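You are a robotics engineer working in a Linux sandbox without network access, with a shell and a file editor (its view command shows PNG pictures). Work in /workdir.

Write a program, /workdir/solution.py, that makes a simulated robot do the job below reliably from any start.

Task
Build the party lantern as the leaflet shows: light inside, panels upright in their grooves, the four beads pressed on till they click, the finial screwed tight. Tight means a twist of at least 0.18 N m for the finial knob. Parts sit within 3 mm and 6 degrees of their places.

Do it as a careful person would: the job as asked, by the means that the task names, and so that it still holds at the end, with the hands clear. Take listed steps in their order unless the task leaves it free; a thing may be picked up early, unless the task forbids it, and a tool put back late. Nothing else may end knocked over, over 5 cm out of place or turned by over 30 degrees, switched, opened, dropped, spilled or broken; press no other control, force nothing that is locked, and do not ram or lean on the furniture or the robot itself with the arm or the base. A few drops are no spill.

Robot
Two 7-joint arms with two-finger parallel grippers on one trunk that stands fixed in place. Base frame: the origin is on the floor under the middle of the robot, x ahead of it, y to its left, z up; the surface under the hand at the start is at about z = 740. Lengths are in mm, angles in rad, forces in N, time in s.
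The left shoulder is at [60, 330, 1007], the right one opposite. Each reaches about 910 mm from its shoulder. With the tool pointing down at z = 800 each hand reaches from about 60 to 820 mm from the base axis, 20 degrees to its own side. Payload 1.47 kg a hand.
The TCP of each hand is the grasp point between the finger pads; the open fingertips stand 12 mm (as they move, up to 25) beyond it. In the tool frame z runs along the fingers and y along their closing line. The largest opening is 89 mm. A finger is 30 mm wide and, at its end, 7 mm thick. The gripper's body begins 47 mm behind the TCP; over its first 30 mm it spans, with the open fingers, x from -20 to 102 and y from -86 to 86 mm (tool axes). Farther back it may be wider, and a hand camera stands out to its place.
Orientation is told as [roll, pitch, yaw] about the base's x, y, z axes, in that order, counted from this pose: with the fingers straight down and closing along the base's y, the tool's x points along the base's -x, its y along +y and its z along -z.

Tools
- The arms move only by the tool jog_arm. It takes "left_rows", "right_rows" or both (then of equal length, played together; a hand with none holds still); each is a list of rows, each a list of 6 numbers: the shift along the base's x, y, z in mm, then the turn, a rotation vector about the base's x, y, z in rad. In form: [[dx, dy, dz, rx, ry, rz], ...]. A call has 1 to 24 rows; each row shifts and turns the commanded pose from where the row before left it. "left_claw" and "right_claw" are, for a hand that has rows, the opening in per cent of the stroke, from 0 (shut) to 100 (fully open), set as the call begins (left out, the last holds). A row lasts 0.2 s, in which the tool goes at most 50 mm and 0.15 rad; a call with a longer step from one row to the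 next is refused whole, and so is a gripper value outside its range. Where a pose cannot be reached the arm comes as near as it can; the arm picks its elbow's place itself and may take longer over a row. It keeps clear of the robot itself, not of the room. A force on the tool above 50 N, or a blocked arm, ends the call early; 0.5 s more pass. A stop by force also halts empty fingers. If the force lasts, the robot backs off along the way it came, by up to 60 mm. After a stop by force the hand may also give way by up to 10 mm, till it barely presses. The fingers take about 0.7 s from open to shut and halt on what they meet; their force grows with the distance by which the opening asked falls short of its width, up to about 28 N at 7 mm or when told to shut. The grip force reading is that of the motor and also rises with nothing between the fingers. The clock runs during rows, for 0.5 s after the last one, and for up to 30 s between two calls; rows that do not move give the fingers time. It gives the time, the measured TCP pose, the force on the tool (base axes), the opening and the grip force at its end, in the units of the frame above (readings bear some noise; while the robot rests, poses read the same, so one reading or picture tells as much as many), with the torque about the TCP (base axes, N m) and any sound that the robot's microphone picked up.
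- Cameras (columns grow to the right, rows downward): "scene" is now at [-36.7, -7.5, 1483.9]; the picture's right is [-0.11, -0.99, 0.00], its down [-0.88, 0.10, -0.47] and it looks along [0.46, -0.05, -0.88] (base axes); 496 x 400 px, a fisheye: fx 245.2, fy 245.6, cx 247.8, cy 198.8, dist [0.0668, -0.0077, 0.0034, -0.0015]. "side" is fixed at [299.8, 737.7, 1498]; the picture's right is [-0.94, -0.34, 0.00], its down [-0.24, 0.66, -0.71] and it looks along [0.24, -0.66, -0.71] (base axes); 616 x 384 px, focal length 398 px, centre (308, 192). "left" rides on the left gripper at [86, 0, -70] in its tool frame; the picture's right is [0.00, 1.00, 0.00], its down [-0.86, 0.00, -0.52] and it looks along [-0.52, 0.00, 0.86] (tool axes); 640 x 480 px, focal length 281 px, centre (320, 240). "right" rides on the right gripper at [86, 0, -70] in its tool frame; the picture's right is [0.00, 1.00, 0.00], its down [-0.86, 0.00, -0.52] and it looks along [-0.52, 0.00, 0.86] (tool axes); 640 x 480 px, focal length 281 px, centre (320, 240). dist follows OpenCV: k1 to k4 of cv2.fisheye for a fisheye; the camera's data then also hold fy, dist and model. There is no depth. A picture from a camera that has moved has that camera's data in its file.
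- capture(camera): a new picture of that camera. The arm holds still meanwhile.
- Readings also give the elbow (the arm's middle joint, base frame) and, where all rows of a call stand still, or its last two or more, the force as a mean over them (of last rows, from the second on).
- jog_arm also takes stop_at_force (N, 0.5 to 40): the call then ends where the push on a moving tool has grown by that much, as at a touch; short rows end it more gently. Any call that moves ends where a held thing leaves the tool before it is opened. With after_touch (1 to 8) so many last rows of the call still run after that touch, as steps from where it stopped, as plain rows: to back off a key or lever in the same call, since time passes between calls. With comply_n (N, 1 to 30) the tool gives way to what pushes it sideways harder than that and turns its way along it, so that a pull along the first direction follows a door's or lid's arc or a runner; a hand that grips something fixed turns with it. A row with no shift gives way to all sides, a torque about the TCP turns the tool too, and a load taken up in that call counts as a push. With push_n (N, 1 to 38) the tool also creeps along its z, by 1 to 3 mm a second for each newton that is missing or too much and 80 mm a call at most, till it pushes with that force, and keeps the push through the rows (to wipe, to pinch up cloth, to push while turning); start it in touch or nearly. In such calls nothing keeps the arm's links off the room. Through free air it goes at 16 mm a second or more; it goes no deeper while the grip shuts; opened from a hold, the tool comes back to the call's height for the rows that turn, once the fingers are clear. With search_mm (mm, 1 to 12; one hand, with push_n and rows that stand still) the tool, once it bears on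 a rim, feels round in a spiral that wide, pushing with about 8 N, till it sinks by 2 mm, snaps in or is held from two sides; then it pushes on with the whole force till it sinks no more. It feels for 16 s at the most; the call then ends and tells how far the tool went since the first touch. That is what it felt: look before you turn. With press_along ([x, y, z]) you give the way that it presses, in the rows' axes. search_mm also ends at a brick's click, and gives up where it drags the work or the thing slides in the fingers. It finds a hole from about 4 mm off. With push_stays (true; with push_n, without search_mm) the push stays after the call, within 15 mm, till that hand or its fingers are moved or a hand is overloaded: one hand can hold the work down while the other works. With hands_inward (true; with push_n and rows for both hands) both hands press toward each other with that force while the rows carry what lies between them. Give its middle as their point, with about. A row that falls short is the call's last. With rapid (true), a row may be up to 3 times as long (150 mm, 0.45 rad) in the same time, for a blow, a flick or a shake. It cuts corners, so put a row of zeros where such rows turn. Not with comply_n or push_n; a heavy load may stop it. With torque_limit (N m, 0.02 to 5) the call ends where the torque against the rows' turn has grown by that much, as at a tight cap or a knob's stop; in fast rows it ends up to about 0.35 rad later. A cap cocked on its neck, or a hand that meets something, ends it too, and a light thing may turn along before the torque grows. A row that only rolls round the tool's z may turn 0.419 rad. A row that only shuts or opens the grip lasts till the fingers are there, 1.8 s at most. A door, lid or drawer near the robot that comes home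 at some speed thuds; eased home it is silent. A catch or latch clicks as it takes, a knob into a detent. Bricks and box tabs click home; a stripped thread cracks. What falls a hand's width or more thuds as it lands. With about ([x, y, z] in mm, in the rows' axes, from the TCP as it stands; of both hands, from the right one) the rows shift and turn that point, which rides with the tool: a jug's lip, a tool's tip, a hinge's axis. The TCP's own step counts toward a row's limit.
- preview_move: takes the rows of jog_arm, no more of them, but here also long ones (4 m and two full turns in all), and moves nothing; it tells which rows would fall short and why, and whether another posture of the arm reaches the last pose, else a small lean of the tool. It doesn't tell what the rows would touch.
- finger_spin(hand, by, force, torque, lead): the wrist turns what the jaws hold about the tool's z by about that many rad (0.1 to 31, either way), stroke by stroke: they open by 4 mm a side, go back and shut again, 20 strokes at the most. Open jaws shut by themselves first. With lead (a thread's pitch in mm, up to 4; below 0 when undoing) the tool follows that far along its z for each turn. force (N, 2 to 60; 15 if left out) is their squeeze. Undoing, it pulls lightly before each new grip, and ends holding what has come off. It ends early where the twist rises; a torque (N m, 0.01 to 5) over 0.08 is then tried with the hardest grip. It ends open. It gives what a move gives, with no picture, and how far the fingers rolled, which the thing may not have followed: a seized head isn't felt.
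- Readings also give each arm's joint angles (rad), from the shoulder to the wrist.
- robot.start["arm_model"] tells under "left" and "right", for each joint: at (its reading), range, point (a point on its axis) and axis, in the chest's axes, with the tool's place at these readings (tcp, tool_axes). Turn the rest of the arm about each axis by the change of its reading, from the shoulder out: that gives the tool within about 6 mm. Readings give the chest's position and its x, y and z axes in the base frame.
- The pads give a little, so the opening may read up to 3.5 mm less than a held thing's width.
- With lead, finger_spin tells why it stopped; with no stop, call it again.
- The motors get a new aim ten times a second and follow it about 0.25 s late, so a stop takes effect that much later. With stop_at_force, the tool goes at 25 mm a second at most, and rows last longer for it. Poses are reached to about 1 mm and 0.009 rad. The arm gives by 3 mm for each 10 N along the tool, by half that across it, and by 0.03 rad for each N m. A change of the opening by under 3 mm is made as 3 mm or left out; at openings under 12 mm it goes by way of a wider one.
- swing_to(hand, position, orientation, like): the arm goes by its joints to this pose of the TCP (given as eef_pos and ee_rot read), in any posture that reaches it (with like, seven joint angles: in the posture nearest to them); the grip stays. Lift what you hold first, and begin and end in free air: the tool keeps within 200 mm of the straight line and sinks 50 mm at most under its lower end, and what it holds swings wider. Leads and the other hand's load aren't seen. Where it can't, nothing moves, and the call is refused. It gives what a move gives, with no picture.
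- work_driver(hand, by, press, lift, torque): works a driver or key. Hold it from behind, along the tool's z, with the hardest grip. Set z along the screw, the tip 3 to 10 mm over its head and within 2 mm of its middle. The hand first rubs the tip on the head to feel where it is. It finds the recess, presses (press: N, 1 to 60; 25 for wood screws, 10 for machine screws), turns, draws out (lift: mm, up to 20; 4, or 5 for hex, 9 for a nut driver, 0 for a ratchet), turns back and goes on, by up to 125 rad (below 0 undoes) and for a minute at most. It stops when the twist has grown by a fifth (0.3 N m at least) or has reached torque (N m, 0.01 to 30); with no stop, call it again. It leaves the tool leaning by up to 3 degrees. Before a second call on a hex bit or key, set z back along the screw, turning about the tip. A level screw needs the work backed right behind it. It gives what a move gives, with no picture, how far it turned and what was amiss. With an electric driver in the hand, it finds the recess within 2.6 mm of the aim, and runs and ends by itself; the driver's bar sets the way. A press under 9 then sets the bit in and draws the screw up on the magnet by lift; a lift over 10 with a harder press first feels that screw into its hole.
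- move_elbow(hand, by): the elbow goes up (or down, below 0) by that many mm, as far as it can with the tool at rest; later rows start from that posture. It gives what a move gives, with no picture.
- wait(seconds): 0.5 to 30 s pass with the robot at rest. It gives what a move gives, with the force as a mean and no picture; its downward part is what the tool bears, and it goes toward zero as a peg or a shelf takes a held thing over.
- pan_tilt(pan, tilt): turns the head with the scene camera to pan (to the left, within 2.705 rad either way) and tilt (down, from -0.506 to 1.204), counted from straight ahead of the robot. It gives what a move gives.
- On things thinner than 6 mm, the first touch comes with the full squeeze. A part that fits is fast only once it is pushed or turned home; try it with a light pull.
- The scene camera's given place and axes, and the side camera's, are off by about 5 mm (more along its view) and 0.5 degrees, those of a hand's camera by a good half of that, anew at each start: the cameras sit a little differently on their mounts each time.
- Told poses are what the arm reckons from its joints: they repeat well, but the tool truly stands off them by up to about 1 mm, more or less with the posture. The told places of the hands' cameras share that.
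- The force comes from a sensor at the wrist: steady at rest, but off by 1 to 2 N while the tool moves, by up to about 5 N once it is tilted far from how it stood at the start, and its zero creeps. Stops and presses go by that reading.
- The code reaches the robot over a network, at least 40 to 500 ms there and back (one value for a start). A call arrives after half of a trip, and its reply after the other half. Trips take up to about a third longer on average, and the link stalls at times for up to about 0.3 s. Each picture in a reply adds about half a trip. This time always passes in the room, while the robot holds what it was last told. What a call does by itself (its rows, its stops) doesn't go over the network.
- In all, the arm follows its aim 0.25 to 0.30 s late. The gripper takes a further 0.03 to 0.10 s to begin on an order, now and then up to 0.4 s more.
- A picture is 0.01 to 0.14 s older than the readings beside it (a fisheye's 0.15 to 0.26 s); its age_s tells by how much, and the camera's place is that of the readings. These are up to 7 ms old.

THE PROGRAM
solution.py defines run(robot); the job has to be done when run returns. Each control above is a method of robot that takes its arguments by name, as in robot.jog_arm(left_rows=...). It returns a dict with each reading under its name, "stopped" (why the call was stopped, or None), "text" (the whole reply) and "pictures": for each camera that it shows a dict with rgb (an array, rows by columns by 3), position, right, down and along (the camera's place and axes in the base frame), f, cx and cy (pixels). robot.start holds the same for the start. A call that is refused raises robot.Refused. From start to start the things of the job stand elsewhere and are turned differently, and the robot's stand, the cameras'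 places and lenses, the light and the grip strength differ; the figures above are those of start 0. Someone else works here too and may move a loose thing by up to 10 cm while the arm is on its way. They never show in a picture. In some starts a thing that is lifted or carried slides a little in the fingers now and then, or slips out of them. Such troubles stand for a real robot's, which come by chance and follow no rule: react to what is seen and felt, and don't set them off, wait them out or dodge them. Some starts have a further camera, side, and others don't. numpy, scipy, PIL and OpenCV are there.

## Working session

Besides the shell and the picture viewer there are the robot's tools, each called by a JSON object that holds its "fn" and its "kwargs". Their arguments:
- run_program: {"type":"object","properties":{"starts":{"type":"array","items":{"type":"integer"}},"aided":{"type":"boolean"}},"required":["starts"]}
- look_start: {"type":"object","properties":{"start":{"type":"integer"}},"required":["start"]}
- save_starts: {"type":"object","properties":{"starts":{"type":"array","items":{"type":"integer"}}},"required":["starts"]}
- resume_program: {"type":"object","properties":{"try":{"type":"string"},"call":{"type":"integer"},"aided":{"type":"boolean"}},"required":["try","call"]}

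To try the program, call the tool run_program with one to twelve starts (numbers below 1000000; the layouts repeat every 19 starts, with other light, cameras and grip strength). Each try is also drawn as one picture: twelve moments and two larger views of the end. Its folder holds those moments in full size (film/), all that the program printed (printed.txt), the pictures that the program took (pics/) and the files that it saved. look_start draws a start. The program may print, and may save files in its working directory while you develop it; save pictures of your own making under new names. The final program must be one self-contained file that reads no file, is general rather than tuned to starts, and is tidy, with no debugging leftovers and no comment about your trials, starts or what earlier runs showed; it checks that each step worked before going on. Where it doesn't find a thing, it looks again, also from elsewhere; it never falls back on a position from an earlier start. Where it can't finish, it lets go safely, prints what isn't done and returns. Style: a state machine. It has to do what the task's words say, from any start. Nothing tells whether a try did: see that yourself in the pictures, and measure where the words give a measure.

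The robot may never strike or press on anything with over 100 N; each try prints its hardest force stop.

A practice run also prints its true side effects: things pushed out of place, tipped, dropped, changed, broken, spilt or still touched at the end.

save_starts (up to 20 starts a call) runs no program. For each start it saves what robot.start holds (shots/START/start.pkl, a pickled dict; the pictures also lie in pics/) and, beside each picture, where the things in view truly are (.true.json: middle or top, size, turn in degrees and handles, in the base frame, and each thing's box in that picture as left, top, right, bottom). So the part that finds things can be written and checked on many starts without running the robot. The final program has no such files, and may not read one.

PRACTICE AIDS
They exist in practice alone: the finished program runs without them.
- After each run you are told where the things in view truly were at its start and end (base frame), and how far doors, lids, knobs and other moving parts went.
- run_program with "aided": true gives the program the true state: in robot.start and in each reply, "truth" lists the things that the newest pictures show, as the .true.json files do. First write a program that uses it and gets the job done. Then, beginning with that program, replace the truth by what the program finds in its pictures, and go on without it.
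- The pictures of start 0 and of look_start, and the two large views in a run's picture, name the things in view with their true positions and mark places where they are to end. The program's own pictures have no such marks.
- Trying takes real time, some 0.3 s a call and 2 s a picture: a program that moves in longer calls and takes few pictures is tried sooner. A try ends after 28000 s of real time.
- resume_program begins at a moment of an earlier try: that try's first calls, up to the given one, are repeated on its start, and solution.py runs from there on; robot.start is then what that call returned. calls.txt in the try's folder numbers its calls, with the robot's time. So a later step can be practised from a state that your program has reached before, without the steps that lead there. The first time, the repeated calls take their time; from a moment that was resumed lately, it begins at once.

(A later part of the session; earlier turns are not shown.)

```bash
cd /workdir; cat src/h_build.py | head -330
```

```text
# ------------------------------------------------------------------ the state machine

class Builder:
    """Each state is a method that does its share of the work and gives the next state."""

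    TRIES = 14          # for each part
    HOME = 2.5          # how near a part has to be to its place
    TWIST = 0.25        # N m, for the finial

    def __init__(self, robot):
        self.robot, self.scene = robot, Scene()
        self.arms = [Arm(robot, "left"), Arm(robot, "right")]
        self.planner = Planner(self.scene, self.arms)
        self.state, self.todo, self.tries = "begin", list(STEPS), 0
        self.unmeasured, self.views = list(self.arms), []
        self.thing = self.plan = self.lost_at = self.shift = None
        self.afterwards, self.doubts, self.pulls, self.tight = None, [], 0, False

    def run(self):
        while self.state:
            mark(self)  #dev
            try:
                self.state = getattr(self, self.state)()
            except (Trouble, self.robot.Refused) as trouble:
                print(f"{self.state}: {trouble}")
                note("TROUBLE", trouble)  #dev
                self.tries += 1
                ending = {"give_up": "finish", "finish": None}
                self.state = ending.get(self.state, "recover" if self.tries < self.TRIES + 4 else "give_up")
        left = [f"{name} ({count})" for name, count in Counter(step.kind.name for step in self.todo).items()]
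        print("Not done: " + ", ".join(left + self.doubts) if left + self.doubts else "The lantern is built.")

    # ---- helpers

    @property
    def arm(self):
        return self.planner.working

    @property
    def step(self):
        return self.todo[0]

    @property
    def width(self):
        return GRIPS[self.thing.kind].width

    @property
    def held(self):
        """The held part's pose in the tool's frame, or None."""
        return self.plan.arm.load[0][1] if self.plan and self.plan.arm.load else None

    @held.setter
    def held(self, at):
        self.plan.arm.load = [] if at is None else [(self.thing.kind.shape, at)]

    @property
    def clicked(self):
        return any(arm.clicked for arm in self.arms)

    def may_draw(self):
        """Whether the lantern still offers a hold to slide it by."""
        return self.pulls < 4 and any(step.kind is LARGE_ROOF for step in self.todo)

    def travel(self, arm, goal, opening=None):
        self.planner.hand_over_to(arm)
        arm.move(self.planner.route(arm, goal, max(arm.opening, opening or 0)), opening)

    def look_at(self, point, height, twist=None, arm=None):
        if arm is None:
            arm = min((arm for arm in self.arms if not arm.load),
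                      key=lambda a: np.linalg.norm(point - a.shoulder) - 150 * (a is self.arm))
        if twist is None:
            twist = float(np.clip(arm.twist, -2, 2))
        self.travel(arm, self.planner.view(arm, point, height, twist), STROKE)
        return arm.look()

    def look_again(self, point, height):
        """Looks at the point from another side."""
        return self.look_at(point, height, self.arm.twist - math.copysign(1.6, self.arm.twist), self.arm)

    def seek(self, pictures, centre, radius):
        self.scene.find((LARGE_ROOF, FRAME, SMALL_ROOF, LIGHT, POST, PANEL, BEAD, FINIAL), pictures,
                        self.scene.spots(centre, radius))

    def lose(self, thing):
        self.lost_at = thing.middle
        self.scene.loose.remove(thing)
        return "choose"

    def holding(self):
        return abs(self.plan.arm.opening - self.width) < min(5.0, 0.6 * self.width)

    def expect_held(self):
        if not self.holding():
            raise Trouble(f"the {self.thing.kind.name} has left the fingers")

    def see_held(self, carried=True):
        """Takes a picture, and measures in it how the part sits in the fingers."""
        self.expect_held()
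        picture = self.arm.look()
        fit = self.scene.fit_held(self.thing.kind, self.held, picture, carried)
        if fit.support > 0.35:
            held, planned = inverse(picture.tool) @ fit.pose, inverse(self.plan.hold.tool)
            if fit.level_support < 0.3:
                held[[0, 2], 3] = self.held[[0, 2], 3]
            self.held = pose(held[:3, 3], planned[:3, :3]) if gap_between(held, planned)[1] < 0.02 else held
        return picture

    def sees_lantern(self, picture):
        """Measures where the lantern stands, which may have been pushed."""
        scene, held = self.scene, [(shape, picture.tool @ at) for shape, at in self.arm.load]
        return scene.track_lantern([picture], held) or (scene.find_lantern([picture], 130, held)
                                                        and scene.track_lantern([picture], held))

    def pick_pose(self):
        """The pose in which the part is to be taken, moved as it has been seen to move since the plan was made."""
        return self.thing.kind.nearest(self.thing.pose, self.plan.seen) @ inverse(self.plan.seen) @ self.plan.pick.part

    def goal(self):
        """The pose in which the part is to be left."""
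        if not self.plan.seats:
            return self.plan.put.part
        depth = RIMS[self.thing.kind][0]
        entry = self.scene.base @ raised(self.step.place, depth)
        return self.thing.kind.nearest(upright(entry[:3, 3] - Z * depth, yaw_of(entry)), self.plan.put.part)

    def short_by(self):
        """How far the held part is above its place."""
        return (self.plan.arm.tool @ self.held)[2, 3] - self.goal()[2, 3]

    def in_place(self, at):
        """Whether a pose is that of this step's part in the lantern."""
        kind = self.step.kind
        distance, angle = gap_between(kind.nearest(self.scene.base @ self.step.place, at), at)
        return distance < (5.0 if kind is FINIAL else self.HOME + 0.5) and angle < 0.07

    def left_at_place(self):
        """Whether the part has been let go at its place."""
        return (self.thing in self.scene.loose and self.plan is not None and self.plan.seats
                and apart(self.thing.pose, self.goal()) < 20)

    def let_go(self):
        """Opens the fingers and lifts them off the part."""
        arm, thing = self.arm, self.thing
        thing.pose, thing.sure, self.held = arm.tool @ self.held, False, None
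        self.scene.loose.append(thing)
        arm.set_fingers(self.width + GAP)
        arm.rise()

    # ---- states: finding

    def begin(self):
        """Finds the base in the first pictures, or else by looking over the table."""
        if self.scene.find_lantern([arm.picture(self.robot.start["pictures"][arm.side]) for arm in self.arms], 400):
            return "measure"
        self.afterwards = "measure"
        return "relocate"

    def relocate(self):
        """Looks for the lantern from above, further and further from its last place."""
        scene = self.scene
        for shift in ((0, 0), (-90, 90), (-90, -90), (60, 200), (60, -200), (-150, 300), (-150, -300)):
            point = np.r_[scene.base[:2, 3] + shift, MAT]
            if scene.find_lantern([self.look_at(point, scene.lantern.high[2] + 80)], 400):
                return self.afterwards
        self.tries += 3
        raise Trouble("the lantern is not in view")

    def measure(self):
        """Measures one arm's camera on the base, and has it look over its side of the kit."""
        scene, arm = self.scene, self.unmeasured[0]
        views, side = [], math.copysign(1, arm.twist)
        for twist in (1.9, 0.3, -1.4):
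            views.append(self.look_at(scene.base[:3, 3], 195, side * twist, arm))
        if not scene.find_lantern(views[-1:], 140):
            self.tries, self.afterwards = self.tries + 1, "choose"
            return "relocate"
        base, support = calibrate(views, scene.base)
        note("calibrated", arm.side, base, support, step_between(MOUNT, views[0].mount) * [1, 1, 1, 1e3, 1e3, 1e3])  #dev
        if support < 0.5:
            raise Trouble("the views of the base don't agree")
        scene.base, arm.mount = base, views[0].mount
        views += [self.look_at(base[:3, 3] + (-60, across * arm.sign, 0), 215, None, arm) for across in (200, 380)]
        self.views += views
        self.unmeasured.remove(arm)
        return "choose"

    def take_stock(self):
        """Finds the mat, the leaflet and the parts in the pictures taken so far."""
        scene = self.scene
        if not scene.find_store(self.views):
            self.views = [self.look_at(scene.base[:3, 3] + 230 * heading(self.tries + k * FULL / 6), 220)
                          for k in range(6)]
            raise Trouble("the posts and panels were not found")
        scene.find_leaflet(self.views)
        self.seek(self.views, apply(scene.mat, (*MAT_MIDDLE, 0)), 520)
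        self.views, self.tries = [], 0
        return "choose"

    def search(self):
        """Looks where a part was last seen and, if there is no other of its kind, all over the mat and around it."""
        scene, kind = self.scene, self.step.kind
        points = [apply(scene.mat, (*(MAT_MIDDLE + (x, y)), 0)) for x in (-130, 110) for y in range(-380, 381, 190)]
        point = np.r_[(self.arm.tool[:3, 3] if self.lost_at is None else self.lost_at)[:2], MAT]
        self.lost_at = None
        while True:
            pictures = []
            for look in (self.look_at, self.look_again):
                if scene.missing(kind):
                    pictures.append(look(point, 165))
                    self.seek(pictures, point, 260)
            if any(thing.kind is kind for thing in scene.loose):
                return "choose"
            if not points:
                self.tries += 4
                raise Trouble(f"the {kind.name} was not found")
            points.sort(key=lambda p: -np.linalg.norm(p - point))
            point = points.pop()

    def inspect(self):
        """Looks closely, from two sides, at a part that lies or leans."""
        scene, thing = self.scene, self.thing
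        point = np.r_[thing.middle[:2], MAT]
        pictures = [self.look_at(point, 90), self.look_again(point, 90)]
        found = scene.sightings(thing.kind, pictures, scene.spots(point, 24), thing)
        if not found:
            self.tries += 1
            return self.lose(thing)
        thing.kind, thing.pose, thing.sure = found[0].kind, found[0].fit.pose, True
        note("inspected", thing.kind.name, thing.pose, found[0].fit.support, found[0].colour, "headroom", scene.headroom(thing.kind.shape, thing.pose))  #dev
        done = thing.kind is self.step.kind and self.left_at_place() and self.in_place(thing.pose)
        return "tick_off" if done else "choose"

    def choose(self):
        """Picks a part for the next step, and plans how to move it."""
        if not self.todo or self.tries >= self.TRIES:
            return "give_up"
        if self.unmeasured or self.scene.mat is None:
            return "measure" if self.unmeasured else "take_stock"
        planner, place = self.planner, self.step.place
        if self.may_draw() and planner.overreach() > 0:
            self.shift = planner.lantern_shift()
            return "draw_lantern"
        things = [thing for thing in self.scene.loose if thing.kind is self.step.kind]
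        if not things or self.lost_at is not None:
            return "search"
        target = self.scene.base @ place
        things.sort(key=lambda t: (t is not self.thing, np.linalg.norm((t.middle - target[:3, 3])[:2]) > 90,
                                   tilt_of(t.pose) > 0.3, abs(t.pose[0, 3] - target[0, 3])))
        for self.thing in things:
            if not self.thing.sure:
                return "inspect"
            self.plan = planner.plan(self.thing, place)
            if self.plan:
                return "approach"
        if any(thing.failed for thing in things):
            for thing in things:
                thing.failed.clear()
            return "choose"
        return "make_room"

    def make_room(self):
        """Moves what keeps the hand from a fallen part: the lantern, or another loose part."""
        scene, planner, thing = self.scene, self.planner, self.thing
        self.tries += 2

        def gap(shape, at):
            return clearance(shape, at, thing.kind.shape, thing.pose, 45)

        if thing.kind is not PANEL and thing.kind.shape.bottom(thing.pose) < MAT + 5:
            others = [other for other in scene.loose if other is not thing and other.kind not in LONG]
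            for other in sorted(others, key=lambda other: gap(other.kind.shape, other.pose)):
                if gap(other.kind.shape, other.pose) < min(45, gap(BASE.shape, scene.base)):
                    self.thing, self.plan = other, planner.to_its_foot(other)
                    if self.plan:
                        return "approach"
            self.shift = planner.lantern_shift(thing)
            if self.may_draw() and self.shift.any():
                return "draw_lantern"
        raise Trouble(f"there is no way to take the {thing.kind.name}")

    def draw_lantern(self):
        """Slides the lantern a little way over the mat."""
        scene, before = self.scene, self.scene.base
        self.pulls, self.afterwards = self.pulls + 1, "choose"
        arm, tool, width = self.planner.handle(self.shift)
        self.travel(arm, raised(tool, 45), width + GAP + 4)
        if not self.sees_lantern(arm.look()) or apart(scene.base, before) > 10:
            return "relocate"
        arm.move([raised(scene.base @ inverse(before) @ tool, 45)])
        if arm.lower(45, 6):
            raise Trouble("the fingers met something on the lantern")
        arm.set_fingers(0)
        start = arm.tool
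        if arm.opening > 1.5:
            arm.follow([shifted(arm.aim, self.shift * share) for share in np.linspace(0.1, 1, 10)], stop_at_force=15)
        scene.base = shifted(scene.base, (arm.tool - start)[:3, 3] * (1, 1, 0))
        arm.set_fingers(width + GAP + 4)
        arm.rise()
        return "choose" if self.sees_lantern(arm.look()) else "relocate"

    # ---- states: taking

    def approach(self):
        """Goes above the part, and makes sure that it still is where it was."""
        plan, thing = self.plan, self.thing
        hover = raised(plan.pick.part, plan.pick.lift) @ plan.hold.tool
        self.travel(plan.arm, hover @ pose(-Z * plan.hold.back), self.width + GAP)
        self.tries += 1
        support = self.scene.track(thing, self.arm.look())
        if support < Scene.GLIMPSED:
            return self.lose(thing)
        if support < Scene.SEEN:
            thing.failed.append((plan.arm, plan.pick.part @ plan.hold.tool))
            return "inspect"
        distance, angle = gap_between(self.pick_pose(), plan.pick.part)
        if distance > 4 or angle > 0.15:
            thing.sure = self.scene.stands_on_mat(thing.kind, thing.pose)
            return "choose"
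        return "reach"

    def reach(self):
        """Feels down around the part; under the edge of a fallen panel the fingers come in at a slant."""
        arm, plan, thing = self.arm, self.plan, self.thing
        part, back = self.pick_pose(), plan.hold.back
        thing.failed.append((arm, plan.pick.part @ plan.hold.tool))
        arm.move([raised(part, plan.pick.lift) @ plan.hold.tool @ pose(-Z * back)])
        stopped = arm.lower(plan.pick.lift, 6)
```

```bash
cd /workdir; cat src/h_build.py | tail -n +331
```

```text
        if back and not stopped:
            self.scene.track(thing, arm.look())
            part = self.pick_pose()
            arm.settle(np.eye(4), part @ plan.hold.tool @ pose(-Z * back), 1.0)
            stopped = arm.follow([arm.aim @ pose(Z * step) for step in np.arange(2, back + 1, 2)], stop_at_force=4)
        if stopped:
            if arm.tool[2, 3] > (part @ plan.hold.tool)[2, 3] + 2.5:
                raise Trouble(f"the fingers met something beside the {thing.kind.name}")
            arm.follow([raised(arm.tool, 0.5 if back else 1.5)])
        if self.scene.track(thing, arm.look()) < Scene.GLIMPSED or apart(self.pick_pose(), part) > 3.5:
            raise Trouble(f"the {thing.kind.name} is not between the fingers")
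        return "grasp"

    def grasp(self):
        """Closes on the part and lifts it."""
        arm, plan, thing, part = self.arm, self.plan, self.thing, self.pick_pose()
        hover = raised(part, plan.pick.lift) @ plan.hold.tool
        arm.set_fingers(0)
        if not (self.holding() or plan.hold.back and arm.opening > self.width):     # lifting squares it
            raise Trouble(f"the fingers closed to {arm.opening:.0f} mm on the {thing.kind.name}")
        held = inverse(plan.hold.tool)
        held[[0, 2], 3] = (inverse(arm.tool) @ part)[[0, 2], 3]
        self.held = held
        self.scene.loose.remove(thing)
        if thing.kind is FINIAL and plan.seats and gap_between(part, self.goal())[0] < 10 and tilt_of(part) < 0.1:
            return "screw"          # it sits on its thread, and lifting it would lift the roofs
        if arm.follow([raised(arm.aim, 12), raised(arm.aim, 28)], stop_at_force=20):
            raise Trouble(f"the {thing.kind.name} did not come up")
        arm.move([hover])
        thing.failed.clear()
        self.see_held(carried=False)
        return "carry"

    def carry(self):
        """Takes the part to just above where it is to go."""
        for arm in self.arms:
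            arm.clicked = False
        arm = self.plan.arm
        hover = raised(self.goal(), self.plan.put.lift) @ inverse(self.held)
        if self.plan.seats and arm.span(hover) > arm.SPAN + 4:
            return "take_back"
        self.travel(arm, arm.within_reach(raised(hover, 35 if self.thing.kind in LONG else 16)))
        if arm.follow([hover], stop_at_force=6):        # the part may have slid down on the way
            arm.follow([raised(arm.aim, 5)])
        return "line_up" if self.plan.seats else "find_slot" if self.thing.kind is PANEL else "set_down"

    def take_back(self):
        self.plan = self.plan._replace(put=self.plan.pick, seats=False)
        return "carry"

    def set_down(self):
        """Leaves the part on the mat, to be taken again with a better hold."""
        arm, put = self.arm, self.plan.put
        self.see_held()
        arm.move([raised(put.part, put.lift) @ inverse(self.held)])
        if arm.lower(put.lift, 4):
            arm.follow([raised(arm.tool, 1.0)])
        self.let_go()
        self.thing.pose = self.scene.at_rest(self.thing.kind, self.thing.pose, MAT)
        return "choose"

    def find_slot(self):
        """Brings a panel that had fallen exactly over the slot of a rack."""
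        arm, put = self.arm, self.plan.put
        for _ in range(2):
            picture = self.see_held()
            moved = self.scene.track_rack(put.part @ pose(PANEL.shape.middle), picture,
                                          [(PANEL.shape, picture.tool @ self.held)])
            put = put._replace(part=moved @ put.part)
            self.plan = self.plan._replace(put=put)
            arm.move([raised(put.part, put.lift) @ inverse(self.held)])
            arm.settle(self.held, raised(put.part, put.lift), 1.0)
        return "enter"

    # ---- states: placing

    def line_up(self):
        """Brings the held part exactly over its place, as the hand's camera sees both."""
        arm = self.arm
        for _ in range(3):
            if not self.sees_lantern(self.see_held()):
                self.tries, self.afterwards = self.tries + 1, "carry"
                return "relocate" if self.tries < self.TRIES else "take_back"
            wanted = raised(self.goal(), self.plan.put.lift)
            error = step_between(arm.tool @ self.held, wanted)
            note("error", error * [1, 1, 1, 1e3, 1e3, 1e3])  #dev
            if np.abs(error[:2]).max() > 12 or np.abs(error[3:]).max() > 0.15:
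                self.tries += 1
                return "carry" if self.tries < self.TRIES else "take_back"
            arm.settle(self.held, wanted, 1.0 if self.thing.kind in (*LONG, FINIAL) else 1.4)
            note("settled", step_between(arm.tool @ self.held, wanted) * [1, 1, 1, 1e3, 1e3, 1e3])  #dev
            if np.abs(error[:2]).max() < 2.5 and np.abs(error[3:]).max() < 0.025:
                break
        return "enter" if self.thing.kind is PANEL else "seat"

    def enter(self):
        """Tries a panel on its grooves or its slot with a light touch, since a hard one would swing it."""
        arm, last = self.arm, np.zeros(2)
        if self.plan.seats:     # low enough, whether it has slid or not
            low = RIMS[PANEL][0] - 7 - np.clip((self.held - inverse(self.plan.hold.tool))[2, 3], 0, 25)
            shifts = [(1.3, 0), (0, 0.9), (2.5, 0), (4, 0)]
        else:
            low, shifts = 8, [(0, 0.8), (0, 1.6), (0, 2.4)]
        for shift in [last, *(side * np.array(shift) for shift in shifts for side in (1, -1))]:
            if shift.any():
                above = raised(arm.aim, 4)
                arm.follow([above, above, shifted(above, self.goal()[:3, :2] @ (shift - last))])
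            for _ in range(2):
                stopped = arm.creep(self.short_by() - low, 3)
                note("crept", shift, self.short_by(), arm.force, arm.torque)  #dev
                self.expect_held()
                if not stopped:
                    return "seat" if self.plan.seats else "leave_in_rack"
            last = shift
        raise Trouble("the panel does not find its way in")

    def leave_in_rack(self):
        self.arm.creep(self.short_by() - 1, 3)
        self.let_go()
        return "choose"

    def seat(self):
        """Lowers the part till it is home, feeling for the way in where it stays on a rim."""
        arm, kind = self.arm, self.thing.kind
        home = 9.5 if kind in KNOBS else 8 if kind is PANEL else self.HOME      # nothing stops a panel that low
        for _ in range(8):
            depth = self.short_by()
            arm.lower(depth + 2.5, 6, [depth - rim for rim in RIMS[kind]])
            note("lowered", self.short_by(), arm.force)  #dev
            self.expect_held()
            if self.short_by() < home:
                return {BEAD: "click", FINIAL: "screw"}.get(kind, "release")
            if self.short_by() > depth - 2:
                depth = self.short_by()
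                if kind is not PANEL:
                    arm.press(10, 0.4, search_mm=3)
                    note("searched", self.short_by(), arm.force)  #dev
                if self.short_by() > max(depth - 2, home):
                    break
        if self.tries > 1 and self.short_by() < 20 and kind not in KNOBS:
            return "release"        # it may have slid in the fingers unseen; the check will tell
        raise Trouble(f"the {kind.name} stops {self.short_by():.0f} mm short of its place")

    def click(self):
        """Presses the bead on as hard as the fingers can hold it."""
        arm = self.arm
        if not self.clicked:
            arm.press(17, 1.6, comply_n=2)
            note("pressed", self.short_by(), arm.force, arm.clicked)  #dev
        if self.short_by() > 6 and not self.clicked:
            raise Trouble("the bead does not go onto its rod")
        self.let_go()
        return "check" if self.clicked else "press_home"

    def press_home(self):
        """Presses the bead on with the shut fingertips, harder each time, till it clicks."""
        def above():
            return self.goal()[:3, 3] + Z * (BEAD.shape.high[2] + 20)

        self.tries += 2
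        point = above()
        arm, hover = self.planner.tips_at(point)
        self.travel(arm, hover, 0)
        if not self.sees_lantern(arm.look()) or np.linalg.norm(above() - point) > 8:
            return "check"
        arm.settle(np.eye(4), shifted(hover, above() - point), 1.0)
        if arm.lower(24, 4, [12]):
            for force in (24, 31, 38):
                if not self.clicked:
                    arm.press(force, 1.6, comply_n=2)
                    note("pressed", force, arm.tool[2, 3] - hover[2, 3] + 20, arm.force, arm.clicked)  #dev
            for _ in range(5):
                if not self.clicked and 30 < np.linalg.norm(arm.force) < 46.5:
                    arm.jog([np.r_[-Z, 0, 0, 0], np.zeros(6), np.zeros(6)])
                    note("pressed more", arm.force, arm.clicked)  #dev
            arm.follow([raised(arm.aim, 20)])
        arm.rise(self.width + GAP)
        return "check"

    def screw(self):
        """Runs the finial down its thread till it bears."""
        arm, lowest = self.arm, (self.goal() @ inverse(self.held))[2, 3] - 1
        for _ in range(4):
            arm.spin(31, force=20, torque=0.08, lead=1.25)
            note("spun", self.short_by(), arm.force)  #dev
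            stopped = arm.stopped
            if arm.tool[2, 3] < lowest:
                arm.move([raised(arm.aim, lowest + 2 - arm.tool[2, 3])])
            if stopped:
                break
        return "tighten"

    def tighten(self):
        """Turns the finial with the hardest grip till the twist is reached, pressing so that the lantern stays put."""
        arm = self.arm
        for _ in range(4):
            if arm.twist < -1.8:
                arm.move(arm.sweep(arm.aim, arm.posed(arm.aim[:3, 3], -0.5), arm.twist))
            arm.set_fingers(0)
            self.expect_held()
            arm.jog([np.r_[0, 0, 0, -0.018 * Z]] * 24, torque_limit=self.TWIST, push_n=4, press_along=[0, 0, -1])
            self.tight = "torque" in str(arm.stopped)
            if self.tight:
                return "release"
            arm.set_fingers(self.width + GAP)
        self.tries += 3
        return "screw" if self.tries < self.TRIES else "give_up"

    def release(self):
        self.let_go()
        return "check"

    def check(self):
        """Looks whether the part sits in its place, from two sides if in doubt; else it is taken up again."""
        scene, thing, kind, placed = self.scene, self.thing, self.thing.kind, False
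        for look in (self.arm.look, lambda: self.look_again(self.goal()[:3, 3] + Z * kind.shape.high[2], 90)):
            picture = look()
            placed |= self.sees_lantern(picture)
            place = kind.nearest(scene.base @ self.step.place, thing.pose)
            fit = max((Fit(kind.shape, raised(place, height), [picture], [0.5, 0.5, 3, 0.01, 0.01, 0.02],
                           scene.bodies(thing)) for height in (0, *RIMS[kind])), key=lambda fit: fit.support)
            note("checked", inverse(place) @ fit.pose, fit.support, fit.count)  #dev
            seen = fit.support > (0.8 if not placed else 0.5 if kind is FINIAL else 0.66)
            if seen:
                thing.pose, thing.sure = fit.pose, True
            if (seen and self.in_place(fit.pose)) or (kind is BEAD and self.clicked):
                return "tick_off"
        self.tries += 1
        if self.tight and not thing.sure:
            return "tick_off"       # the twist has told that it is on
        if not placed and self.tries < self.TRIES:
            self.afterwards = "check"
            return "relocate"
        print(f"check: the {kind.name} is not in its place")
        return "choose"

    def tick_off(self):
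        """Goes on to the next step, once a bead has clicked and the finial is tight."""
        kind = self.thing.kind
        if kind is BEAD and not self.clicked:
            if self.tries < self.TRIES - 4:
                return "press_home"
            self.doubts.append("a bead has not clicked")
        if kind is FINIAL and not self.tight:
            return "choose"
        self.scene.loose.remove(self.thing)
        self.scene.add_to_lantern(self.todo.pop(0))
        self.tries, self.thing = 0, None
        return "choose"

    # ---- states: trouble and the end

    def recover(self):
        """Gets the hand clear, and goes on from what it finds between its fingers."""
        arm = self.arm
        if arm is None:
            return "choose"
        if self.held is not None:
            self.planner.working = arm = self.plan.arm
            if self.holding():
                over_place = apart(arm.tool @ self.held, self.goal()) < 20
                rise = self.plan.put.lift - self.short_by() if over_place else 30
                if not arm.follow([arm.within_reach(raised(arm.aim, max(rise, 5)))], stop_at_force=15):
                    return "carry" if self.tries < self.TRIES or not self.plan.seats else "take_back"
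            self.let_go()
            return "check" if self.left_at_place() else self.lose(self.thing)
        if self.thing in self.scene.loose and apart(self.thing.pose, self.scene.base) > 90:
            self.thing.sure = False
            arm.set_fingers(max(arm.opening, self.width + GAP))
        if self.plan and self.plan.hold.back:
            arm.follow([arm.aim @ pose(-Z * self.plan.hold.back)], stop_at_force=15)
        arm.move([arm.within_reach(raised(arm.aim, np.clip(1000 - arm.aim[2, 3], 5, 70)))])
        return "check" if self.left_at_place() else "choose"

    def give_up(self):
        """Sets down what is still held, right where it is."""
        if self.held is not None:
            self.planner.working = arm = self.plan.arm
            if self.holding():
                arm.lower(arm.tool[2, 3] - MAT, 4)
            self.let_go()
        return "finish"

    def finish(self):
        """Takes the hands away from the work."""
        for arm in self.arms:
            self.planner.park(arm)


def run(robot):
    Builder(robot).run()
```

```bash
cd /workdir; cat src/f_scene.py
```

```text
# ------------------------------------------------------------------ the scene

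Sighting = namedtuple("Sighting", "colour kind fit")


class Thing:
    """A loose part; it is sure once its height and tilt are known well enough to take it."""

    def __init__(self, kind, at, sure):
        self.kind, self.pose, self.sure = kind, at, sure
        self.failed = []        # the arms and tool poses with which it could not be taken

    @property
    def middle(self):
        return apply(self.pose, self.kind.shape.middle)


def grid(centre, radius, step=4.0):
    """Level points around a centre, at the mat's height."""
    offsets = np.mgrid[-radius:radius + 1:step, -radius:radius + 1:step].reshape(2, -1).T
    offsets = offsets[np.hypot(*offsets.T) <= radius]
    return np.c_[offsets + centre[:2], np.full(len(offsets), MAT)]


class Scene:
    """Where the lantern, the loose parts and the things around them are."""

    GLIMPSED, SEEN, FOUND = 0.3, 0.42, 0.5      # the support that hints at a known thing, confirms it, or a new one

    def __init__(self):
        self.base, self.mat = upright((500, 0, MAT)), None
        self.built, self.lantern = [], BASE.shape
        self.fixtures, self.loose = [], []

    def bodies(self, without=None):
        return ([(self.lantern, self.base), *self.fixtures]
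                + [(thing.kind.shape, thing.pose) for thing in self.loose if thing is not without])

    def missing(self, kind):
        return kind.count > sum(item.kind is kind for item in self.built + self.loose)

    def add_to_lantern(self, step):
        self.built.append(step)
        self.lantern = joined([(BASE.shape, np.eye(4))] + [(kind.shape, place) for kind, place in self.built])

    # ---- the ground

    def beyond_mat(self, points):
        """How far the points lie outside the mat's outline; below 0 inside."""
        if self.mat is None:
            return np.full(len(points), -np.inf)
        over = np.abs(apply(inverse(self.mat), points)[:, :2] - MAT_MIDDLE) - MAT_HALF + MAT_CORNER
        return np.linalg.norm(np.maximum(over, 0), axis=1) + np.minimum(over.max(1), 0) - MAT_CORNER

    def ground(self, points, margin=0.0):
        """The heights of the base's plate, the mat or the table under the points."""
        on_plate = np.abs(apply(inverse(self.base), points)[:, :2]).max(1) < BASE.shape.high[0] + margin
        return np.where(on_plate, MAT + PLATE, np.where(self.beyond_mat(points) < margin, MAT, TABLE))

    def headroom(self, shape, at, margin=0.0):
        points = apply(at, shape.wire)
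        return float((points[:, 2] - self.ground(points, margin)).min())

    def spots(self, centre, radius):
        """Points on the ground around a centre, between the table's front edge and the leaflet."""
        spots = grid(centre, radius)
        spots[:, 2] = self.ground(spots)
        in_front = MAT_MIDDLE[0] - MAT_HALF[0] - apply(inverse(self.mat), spots)[:, 0]
        good = (self.beyond_mat(spots) < 220) & (in_front < 60)
        for shape, at in self.fixtures:
            if shape is LEAFLET.shape:
                depth, across, _ = apply(inverse(at), spots).T
                good &= (depth < shape.low[0]) | (np.abs(across) > shape.high[1])
        return spots[good]

    def levels(self, point):
        """The heights that the ground may have under a point; near an edge there are two."""
        return {float(self.ground(point[None], margin)[0]) for margin in (-12, 12)}

    @staticmethod
    def at_rest(kind, at, level):
        """The nearest pose in which the part stands or lies on level ground."""
        middle, ups = apply(at, kind.shape.middle), []
        for rest, _ in kind.rests:
            for twin in kind.twins(at) if kind.period else [kind.twins(at)[0]]:
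                ups.append((rotation_onto(twin[:3, :3] @ rest[2, :3], Z), twin))
        lean, twin = min(ups, key=lambda item: np.linalg.norm(item[0]))
        at = pose(middle, turn(lean) @ twin[:3, :3]) @ pose(-kind.shape.middle)
        return raised(at, level - kind.shape.bottom(at))

    def stands_on_mat(self, kind, at):
        return (tilt_of(at) < 0.01 and abs(at[2, 3] - MAT) < 1.5
                and self.beyond_mat(apply(at, kind.shape.corners)).max() < 0)

    def has_room(self, shape, at):
        """Whether no known body takes up this place."""
        inner = apply(at, [centre for centre, _ in shape.balls])
        return all(clearance(shape, at, other, there, 1.0) > -3 and other.distance(apply(inverse(there), inner), 1.0) > 0
                   for other, there in self.bodies() if other not in (*HOLDERS.values(), LEAFLET.shape))

    # ---- finding and following things

    def fit_resting(self, kind, guess, pictures, others):
        """Fits a loose part, level on the ground unless the pictures speak against that."""
        free = Fit(kind.shape, guess, pictures, [5, 5, 4, 0.2, 0.2, 0.2], others)
        if 0.3 < free.support < 0.75:
            free = Fit(kind.shape, free.pose, pictures, [5, 5, 4, 0.2, 0.2, 0.2], others)
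        if kind is PANEL and tilt_of(free.pose) > 0.1:
            return free
        rests = [(Fit(kind.shape, self.at_rest(kind, at, level), pictures, [4, 4, 0.3, 0.002, 0.002, 0.2], others), level)
                 for at in (guess, free.pose) for level in self.levels(apply(at, kind.shape.middle))]
        flat, level = max(rests, key=lambda item: item[0].support)
        free.support -= 0.06 + 0.1 * max(0.0, -0.7 - self.headroom(kind.shape, free.pose, -6))
        if flat.support < free.support:
            return free
        flat.pose = self.at_rest(kind, flat.pose, level)
        return flat

    def identify(self, kind, guess, pictures, others, evidence):
        """The best fit near a guess, with how well the colours agree with it and its kind."""
        if kind not in KNOBS:
            fits = [self.fit_resting(kind, guess, pictures, others)]
            if kind is LIGHT and tilt_of(guess) > 1:
                flipped = fits[0].pose @ kind.flip
                standing = upright((fits[0].pose + flipped)[:3, 3] / 2 - Z * kind.flip[2, 3] / 2)
                fits += [self.fit_resting(kind, at, pictures, others) for at in (flipped, standing)]
            found = [Sighting(evidence.score(kind, fit.pose), kind, fit) for fit in fits]
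        else:
            middle = apply(guess, kind.shape.middle)
            patches = Patches(evidence, middle)
            guesses = [(knob, patches.centred(knob.shape, at)) for knob in KNOBS for at in knob.ways_to_lie(middle)]
            guesses.sort(key=lambda item: -patches.compare(item[0].shape, item[1])[0])
            fits = [(knob, self.fit_resting(knob, at, pictures, others)) for knob, at in [(kind, guess), *guesses[:4]]]
            found = [Sighting(patches.compare(knob.shape, fit.pose)[0], knob, fit) for knob, fit in fits]
        return max(found, key=lambda seen: seen.colour + seen.fit.support)

    def stray_panels(self, pictures, spots, thing):
        """Rough poses of the panels over the spots whose blossoms show, but for the thing's known fellows."""
        known = ([apply(self.base @ place, kind.shape.middle) for kind, place in self.built if kind is PANEL]
                 + [other.middle for other in self.loose if other.kind is PANEL and other is not thing])
        seen = [(at, apply(at, PANEL.shape.middle)) for picture in pictures for at in blossom_poses(picture)]
        return [at for at, middle in seen if TABLE - 15 < middle[2] < MAT + ROD_TOP + 30
                and np.linalg.norm((spots - middle)[:, :2], axis=1).min(initial=np.inf) < 25
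                and all(np.linalg.norm(middle - other) > 18 for other in known)]

    def sightings(self, kind, pictures, spots, thing=None):
        """Parts of the kind on the spots, and where the thing was last, the surest first."""
        others = self.bodies(thing)
        evidence = Evidence(pictures, others)
        guesses = self.stray_panels(pictures, spots, thing) if kind is PANEL else []
        if not guesses and not (kind is PANEL and thing):
            guesses = evidence.search(kind, spots, 0.35, 2 if thing else kind.count + 4)
        guesses += [thing.pose] if thing else []
        found = [self.identify(kind, guess, pictures, others, evidence) for guess in guesses]
        for g, s in zip(guesses, found): note("candidate", s.kind.name, g, s.fit.pose, s.fit.support, s.fit.count, s.colour)  #dev
        return sorted((seen for seen in found if seen.fit.support > self.SEEN and seen.colour > 0.35
                       and seen.fit.count > 20), key=lambda seen: -seen.fit.support - 0.5 * seen.colour)

    def find(self, kinds, pictures, spots):
        """Adds missing parts that the pictures show."""
        for sought in kinds:
            for _, kind, fit in self.sightings(sought, pictures, spots) if self.missing(sought) else ():
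                if fit.support > self.FOUND and self.missing(kind) and self.has_room(kind.shape, fit.pose):
                    sure = fit.support > 0.65 and self.stands_on_mat(kind, fit.pose)
                    self.loose.append(Thing(kind, fit.pose, sure))
                    note("found", kind.name, fit.pose, fit.support)  #dev

    def find_lantern(self, pictures, radius, held=()):
        """Seeks the lantern around its last place by the widest part on its top."""
        kind, place = [(BASE, np.eye(4)), *(step for step in self.built if step.kind in (FRAME, LARGE_ROOF))][-1]
        others, spots = [*self.bodies()[1:], *held], grid(self.base[:3, 3], radius) + place[:3, 3]
        fits = [Fit(self.lantern, BASE.nearest(at @ inverse(place), self.base), pictures,
                    [8, 8, 4, 0.01, 0.01, 0.1], others, reaches=(12, 8, 5, 3, 2))
                for at in Evidence(pictures, others).search(kind, spots, 0.2, 4)]
        note("find lantern", *[item for fit in fits for item in (fit.pose, fit.support)])  #dev
        best = max(fits, key=lambda fit: fit.support, default=None)
        if best is None or best.support < self.FOUND:
            return False
        self.base = upright((*best.pose[:2, 3], MAT), yaw_of(best.pose))
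        return True

    def find_store(self, pictures):
        """Finds the rows of posts and panels, which also tell where the mat lies."""
        others = self.bodies()
        spots = grid(self.base[:3, 3], 420, 6.0)
        fits = [Fit(STORE.shape, guess, pictures, [6, 6, 0.5, 0.002, 0.002, 0.04], others)
                for guess in Evidence(pictures, others).search(STORE, spots, most=3)]
        note("store", *[item for fit in fits for item in (fit.pose, fit.support)])  #dev
        best = max(fits, key=lambda fit: fit.support, default=None)
        if best is None or best.support < 0.35:
            return False
        self.mat = upright((*best.pose[:2, 3], MAT), yaw_of(best.pose))
        self.fixtures += [(HOLDERS[kind], self.mat @ place) for kind, place in STORED]
        self.loose += [Thing(kind, self.mat @ place, True) for kind, place in STORED]
        return True

    def find_leaflet(self, pictures):
        spots = grid(self.base[:3, 3], 480, 8.0) + Z * (TABLE - MAT)
        for at in Evidence(pictures, self.bodies()).search(LEAFLET, spots, 0.55, 1):
            self.fixtures.append((LEAFLET.shape, at))
            note("leaflet", at)  #dev

    def track(self, thing, picture):
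        """Follows a loose part into a new picture; gives the support for it being still about there."""
        propped = thing.kind is PANEL and tilt_of(thing.pose) > 0.15
        fit = Fit(thing.kind.shape, thing.pose, [picture], [3, 3, 2 if propped else 0.4, 0.001, 0.001, 0.1],
                  self.bodies(thing))
        note("track", thing.kind.name, fit.pose, fit.support, fit.count, "moved", apart(fit.pose, thing.pose))  #dev
        if fit.support > self.SEEN:
            thing.pose = fit.pose if propped else raised(fit.pose, thing.pose[2, 3] - fit.pose[2, 3])
        return fit.support

    def fit_held(self, kind, held, picture, carried):
        """Fits a part in the fingers; once carried it may have slid there, and a long one may have swung."""
        tool, others, long = picture.tool, self.bodies(), kind in LONG

        def fitted(guess, swing):
            spread = [1, 0.4, 1, 0.004, swing if long else 1e-4, 0.004]
            return Fit(kind.shape, guess, [picture], spread, others, tool[:3, :3], (5, 4, 3, 2))

        still = fitted(tool @ held, 0.005)
        note("held", inverse(tool) @ still.pose, still.support, still.level_support, still.count)  #dev
        if not carried or still.support + still.level_support > 1.45:
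            return still
        slips = np.mgrid[-3:3.1, -10:40, -0.48:0.49:0.015] if long else np.mgrid[-1:1.1, -4:13, 0:1]
        slips = slips.reshape(3, -1).T      # across, down and swing
        pivot = tool @ pose(Z * (tip_reach(picture.opening) - 10))
        poses = np.tile(pivot, (len(slips), 1, 1))
        poses[:, :3, :3] = tool[:3, :3] @ Rotation.from_rotvec(slips[:, 2:] * Y).as_matrix()
        poses[:, :3, 3] += slips[:, :2] @ (unit(np.cross(tool[:3, 1], Z)), -Z)
        poses = poses @ inverse(pivot) @ tool @ held
        scores = level_scores(picture, kind.shape, still.pose, [*others, *picture.hand()], poses)
        upward = 0.04 * np.maximum(-slips[:, 1], 0)
        scores -= np.abs(slips) @ (0.02, 0.003, 0.25) + upward
        fits = [(0.0, still)]
        for straight in [True] * 3 + [False] * 12 * long:
            index = np.where(straight & (np.abs(slips[:, 2]) > 1e-6), -2, scores).argmax()
            doubt = upward[index] + (0.12 if straight else 0.22)
            fits.append((doubt, fitted(poses[index], 0.005 if straight else 0.02)))
            scores[(np.abs(slips - slips[index]) < (4, 2.5, 0.03)).all(1)] = -1
        best = max(fits, key=lambda item: item[1].support + item[1].level_support - item[0])[1]
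        if best is not still: note("slid", inverse(tool) @ best.pose, best.support, best.level_support, best.count)  #dev
        return best

    def racks(self):
        return [at for shape, at in self.fixtures if shape is HOLDERS[PANEL]]

    def track_rack(self, near, picture, held):
        """Measures the rack that is nearest to a pose; gives the move from its old pose to the new one."""
        rack = min(self.racks(), key=lambda at: apart(at, near))
        others = [body for body in self.bodies() if body[1] is not rack]
        fit = Fit(HOLDERS[PANEL], rack, [picture], [2, 2, 0.5, 0.002, 0.002, 0.02], [*others, *held], reaches=(4, 3, 2))
        note("rack", rack, fit.pose, fit.support, fit.count)  #dev
        if fit.support < self.SEEN:
            return np.eye(4)
        moved = upright((*fit.pose[:2, 3], MAT), yaw_of(fit.pose)) @ inverse(rack)
        rack[:] = moved @ rack
        return moved

    def track_lantern(self, pictures, held=()):
        guess = upright((*self.base[:2, 3], MAT), yaw_of(self.base))
        fit = Fit(self.lantern, guess, pictures, [2, 2, 0.6, 0.002, 0.002, 0.02], [*self.bodies()[1:], *held],
                  reaches=(6, 4, 3, 2))
        note("lantern", fit.pose, fit.support, fit.count)  #dev
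        if fit.support > self.SEEN:
            self.base = fit.pose
        return fit.support > self.SEEN


class Obstacles:
    """Bodies to keep clear of."""

    def __init__(self, bodies):
        self.bodies = bodies
        corners = [apply(at, shape.corners) for shape, at in bodies]
        self.lows, self.highs = np.array([c.min(0) for c in corners]), np.array([c.max(0) for c in corners])

    def room(self, bodies, limit):
        """How near the bodies come to any obstacle, up to limit."""
        least = limit
        for shape, at in bodies:
            corners = apply(at, shape.corners)
            near = ((self.lows < corners.max(0) + limit) & (self.highs > corners.min(0) - limit)).all(1)
            for index in np.flatnonzero(near):
                least = min(least, clearance(shape, at, *self.bodies[index], limit))
        return least
```

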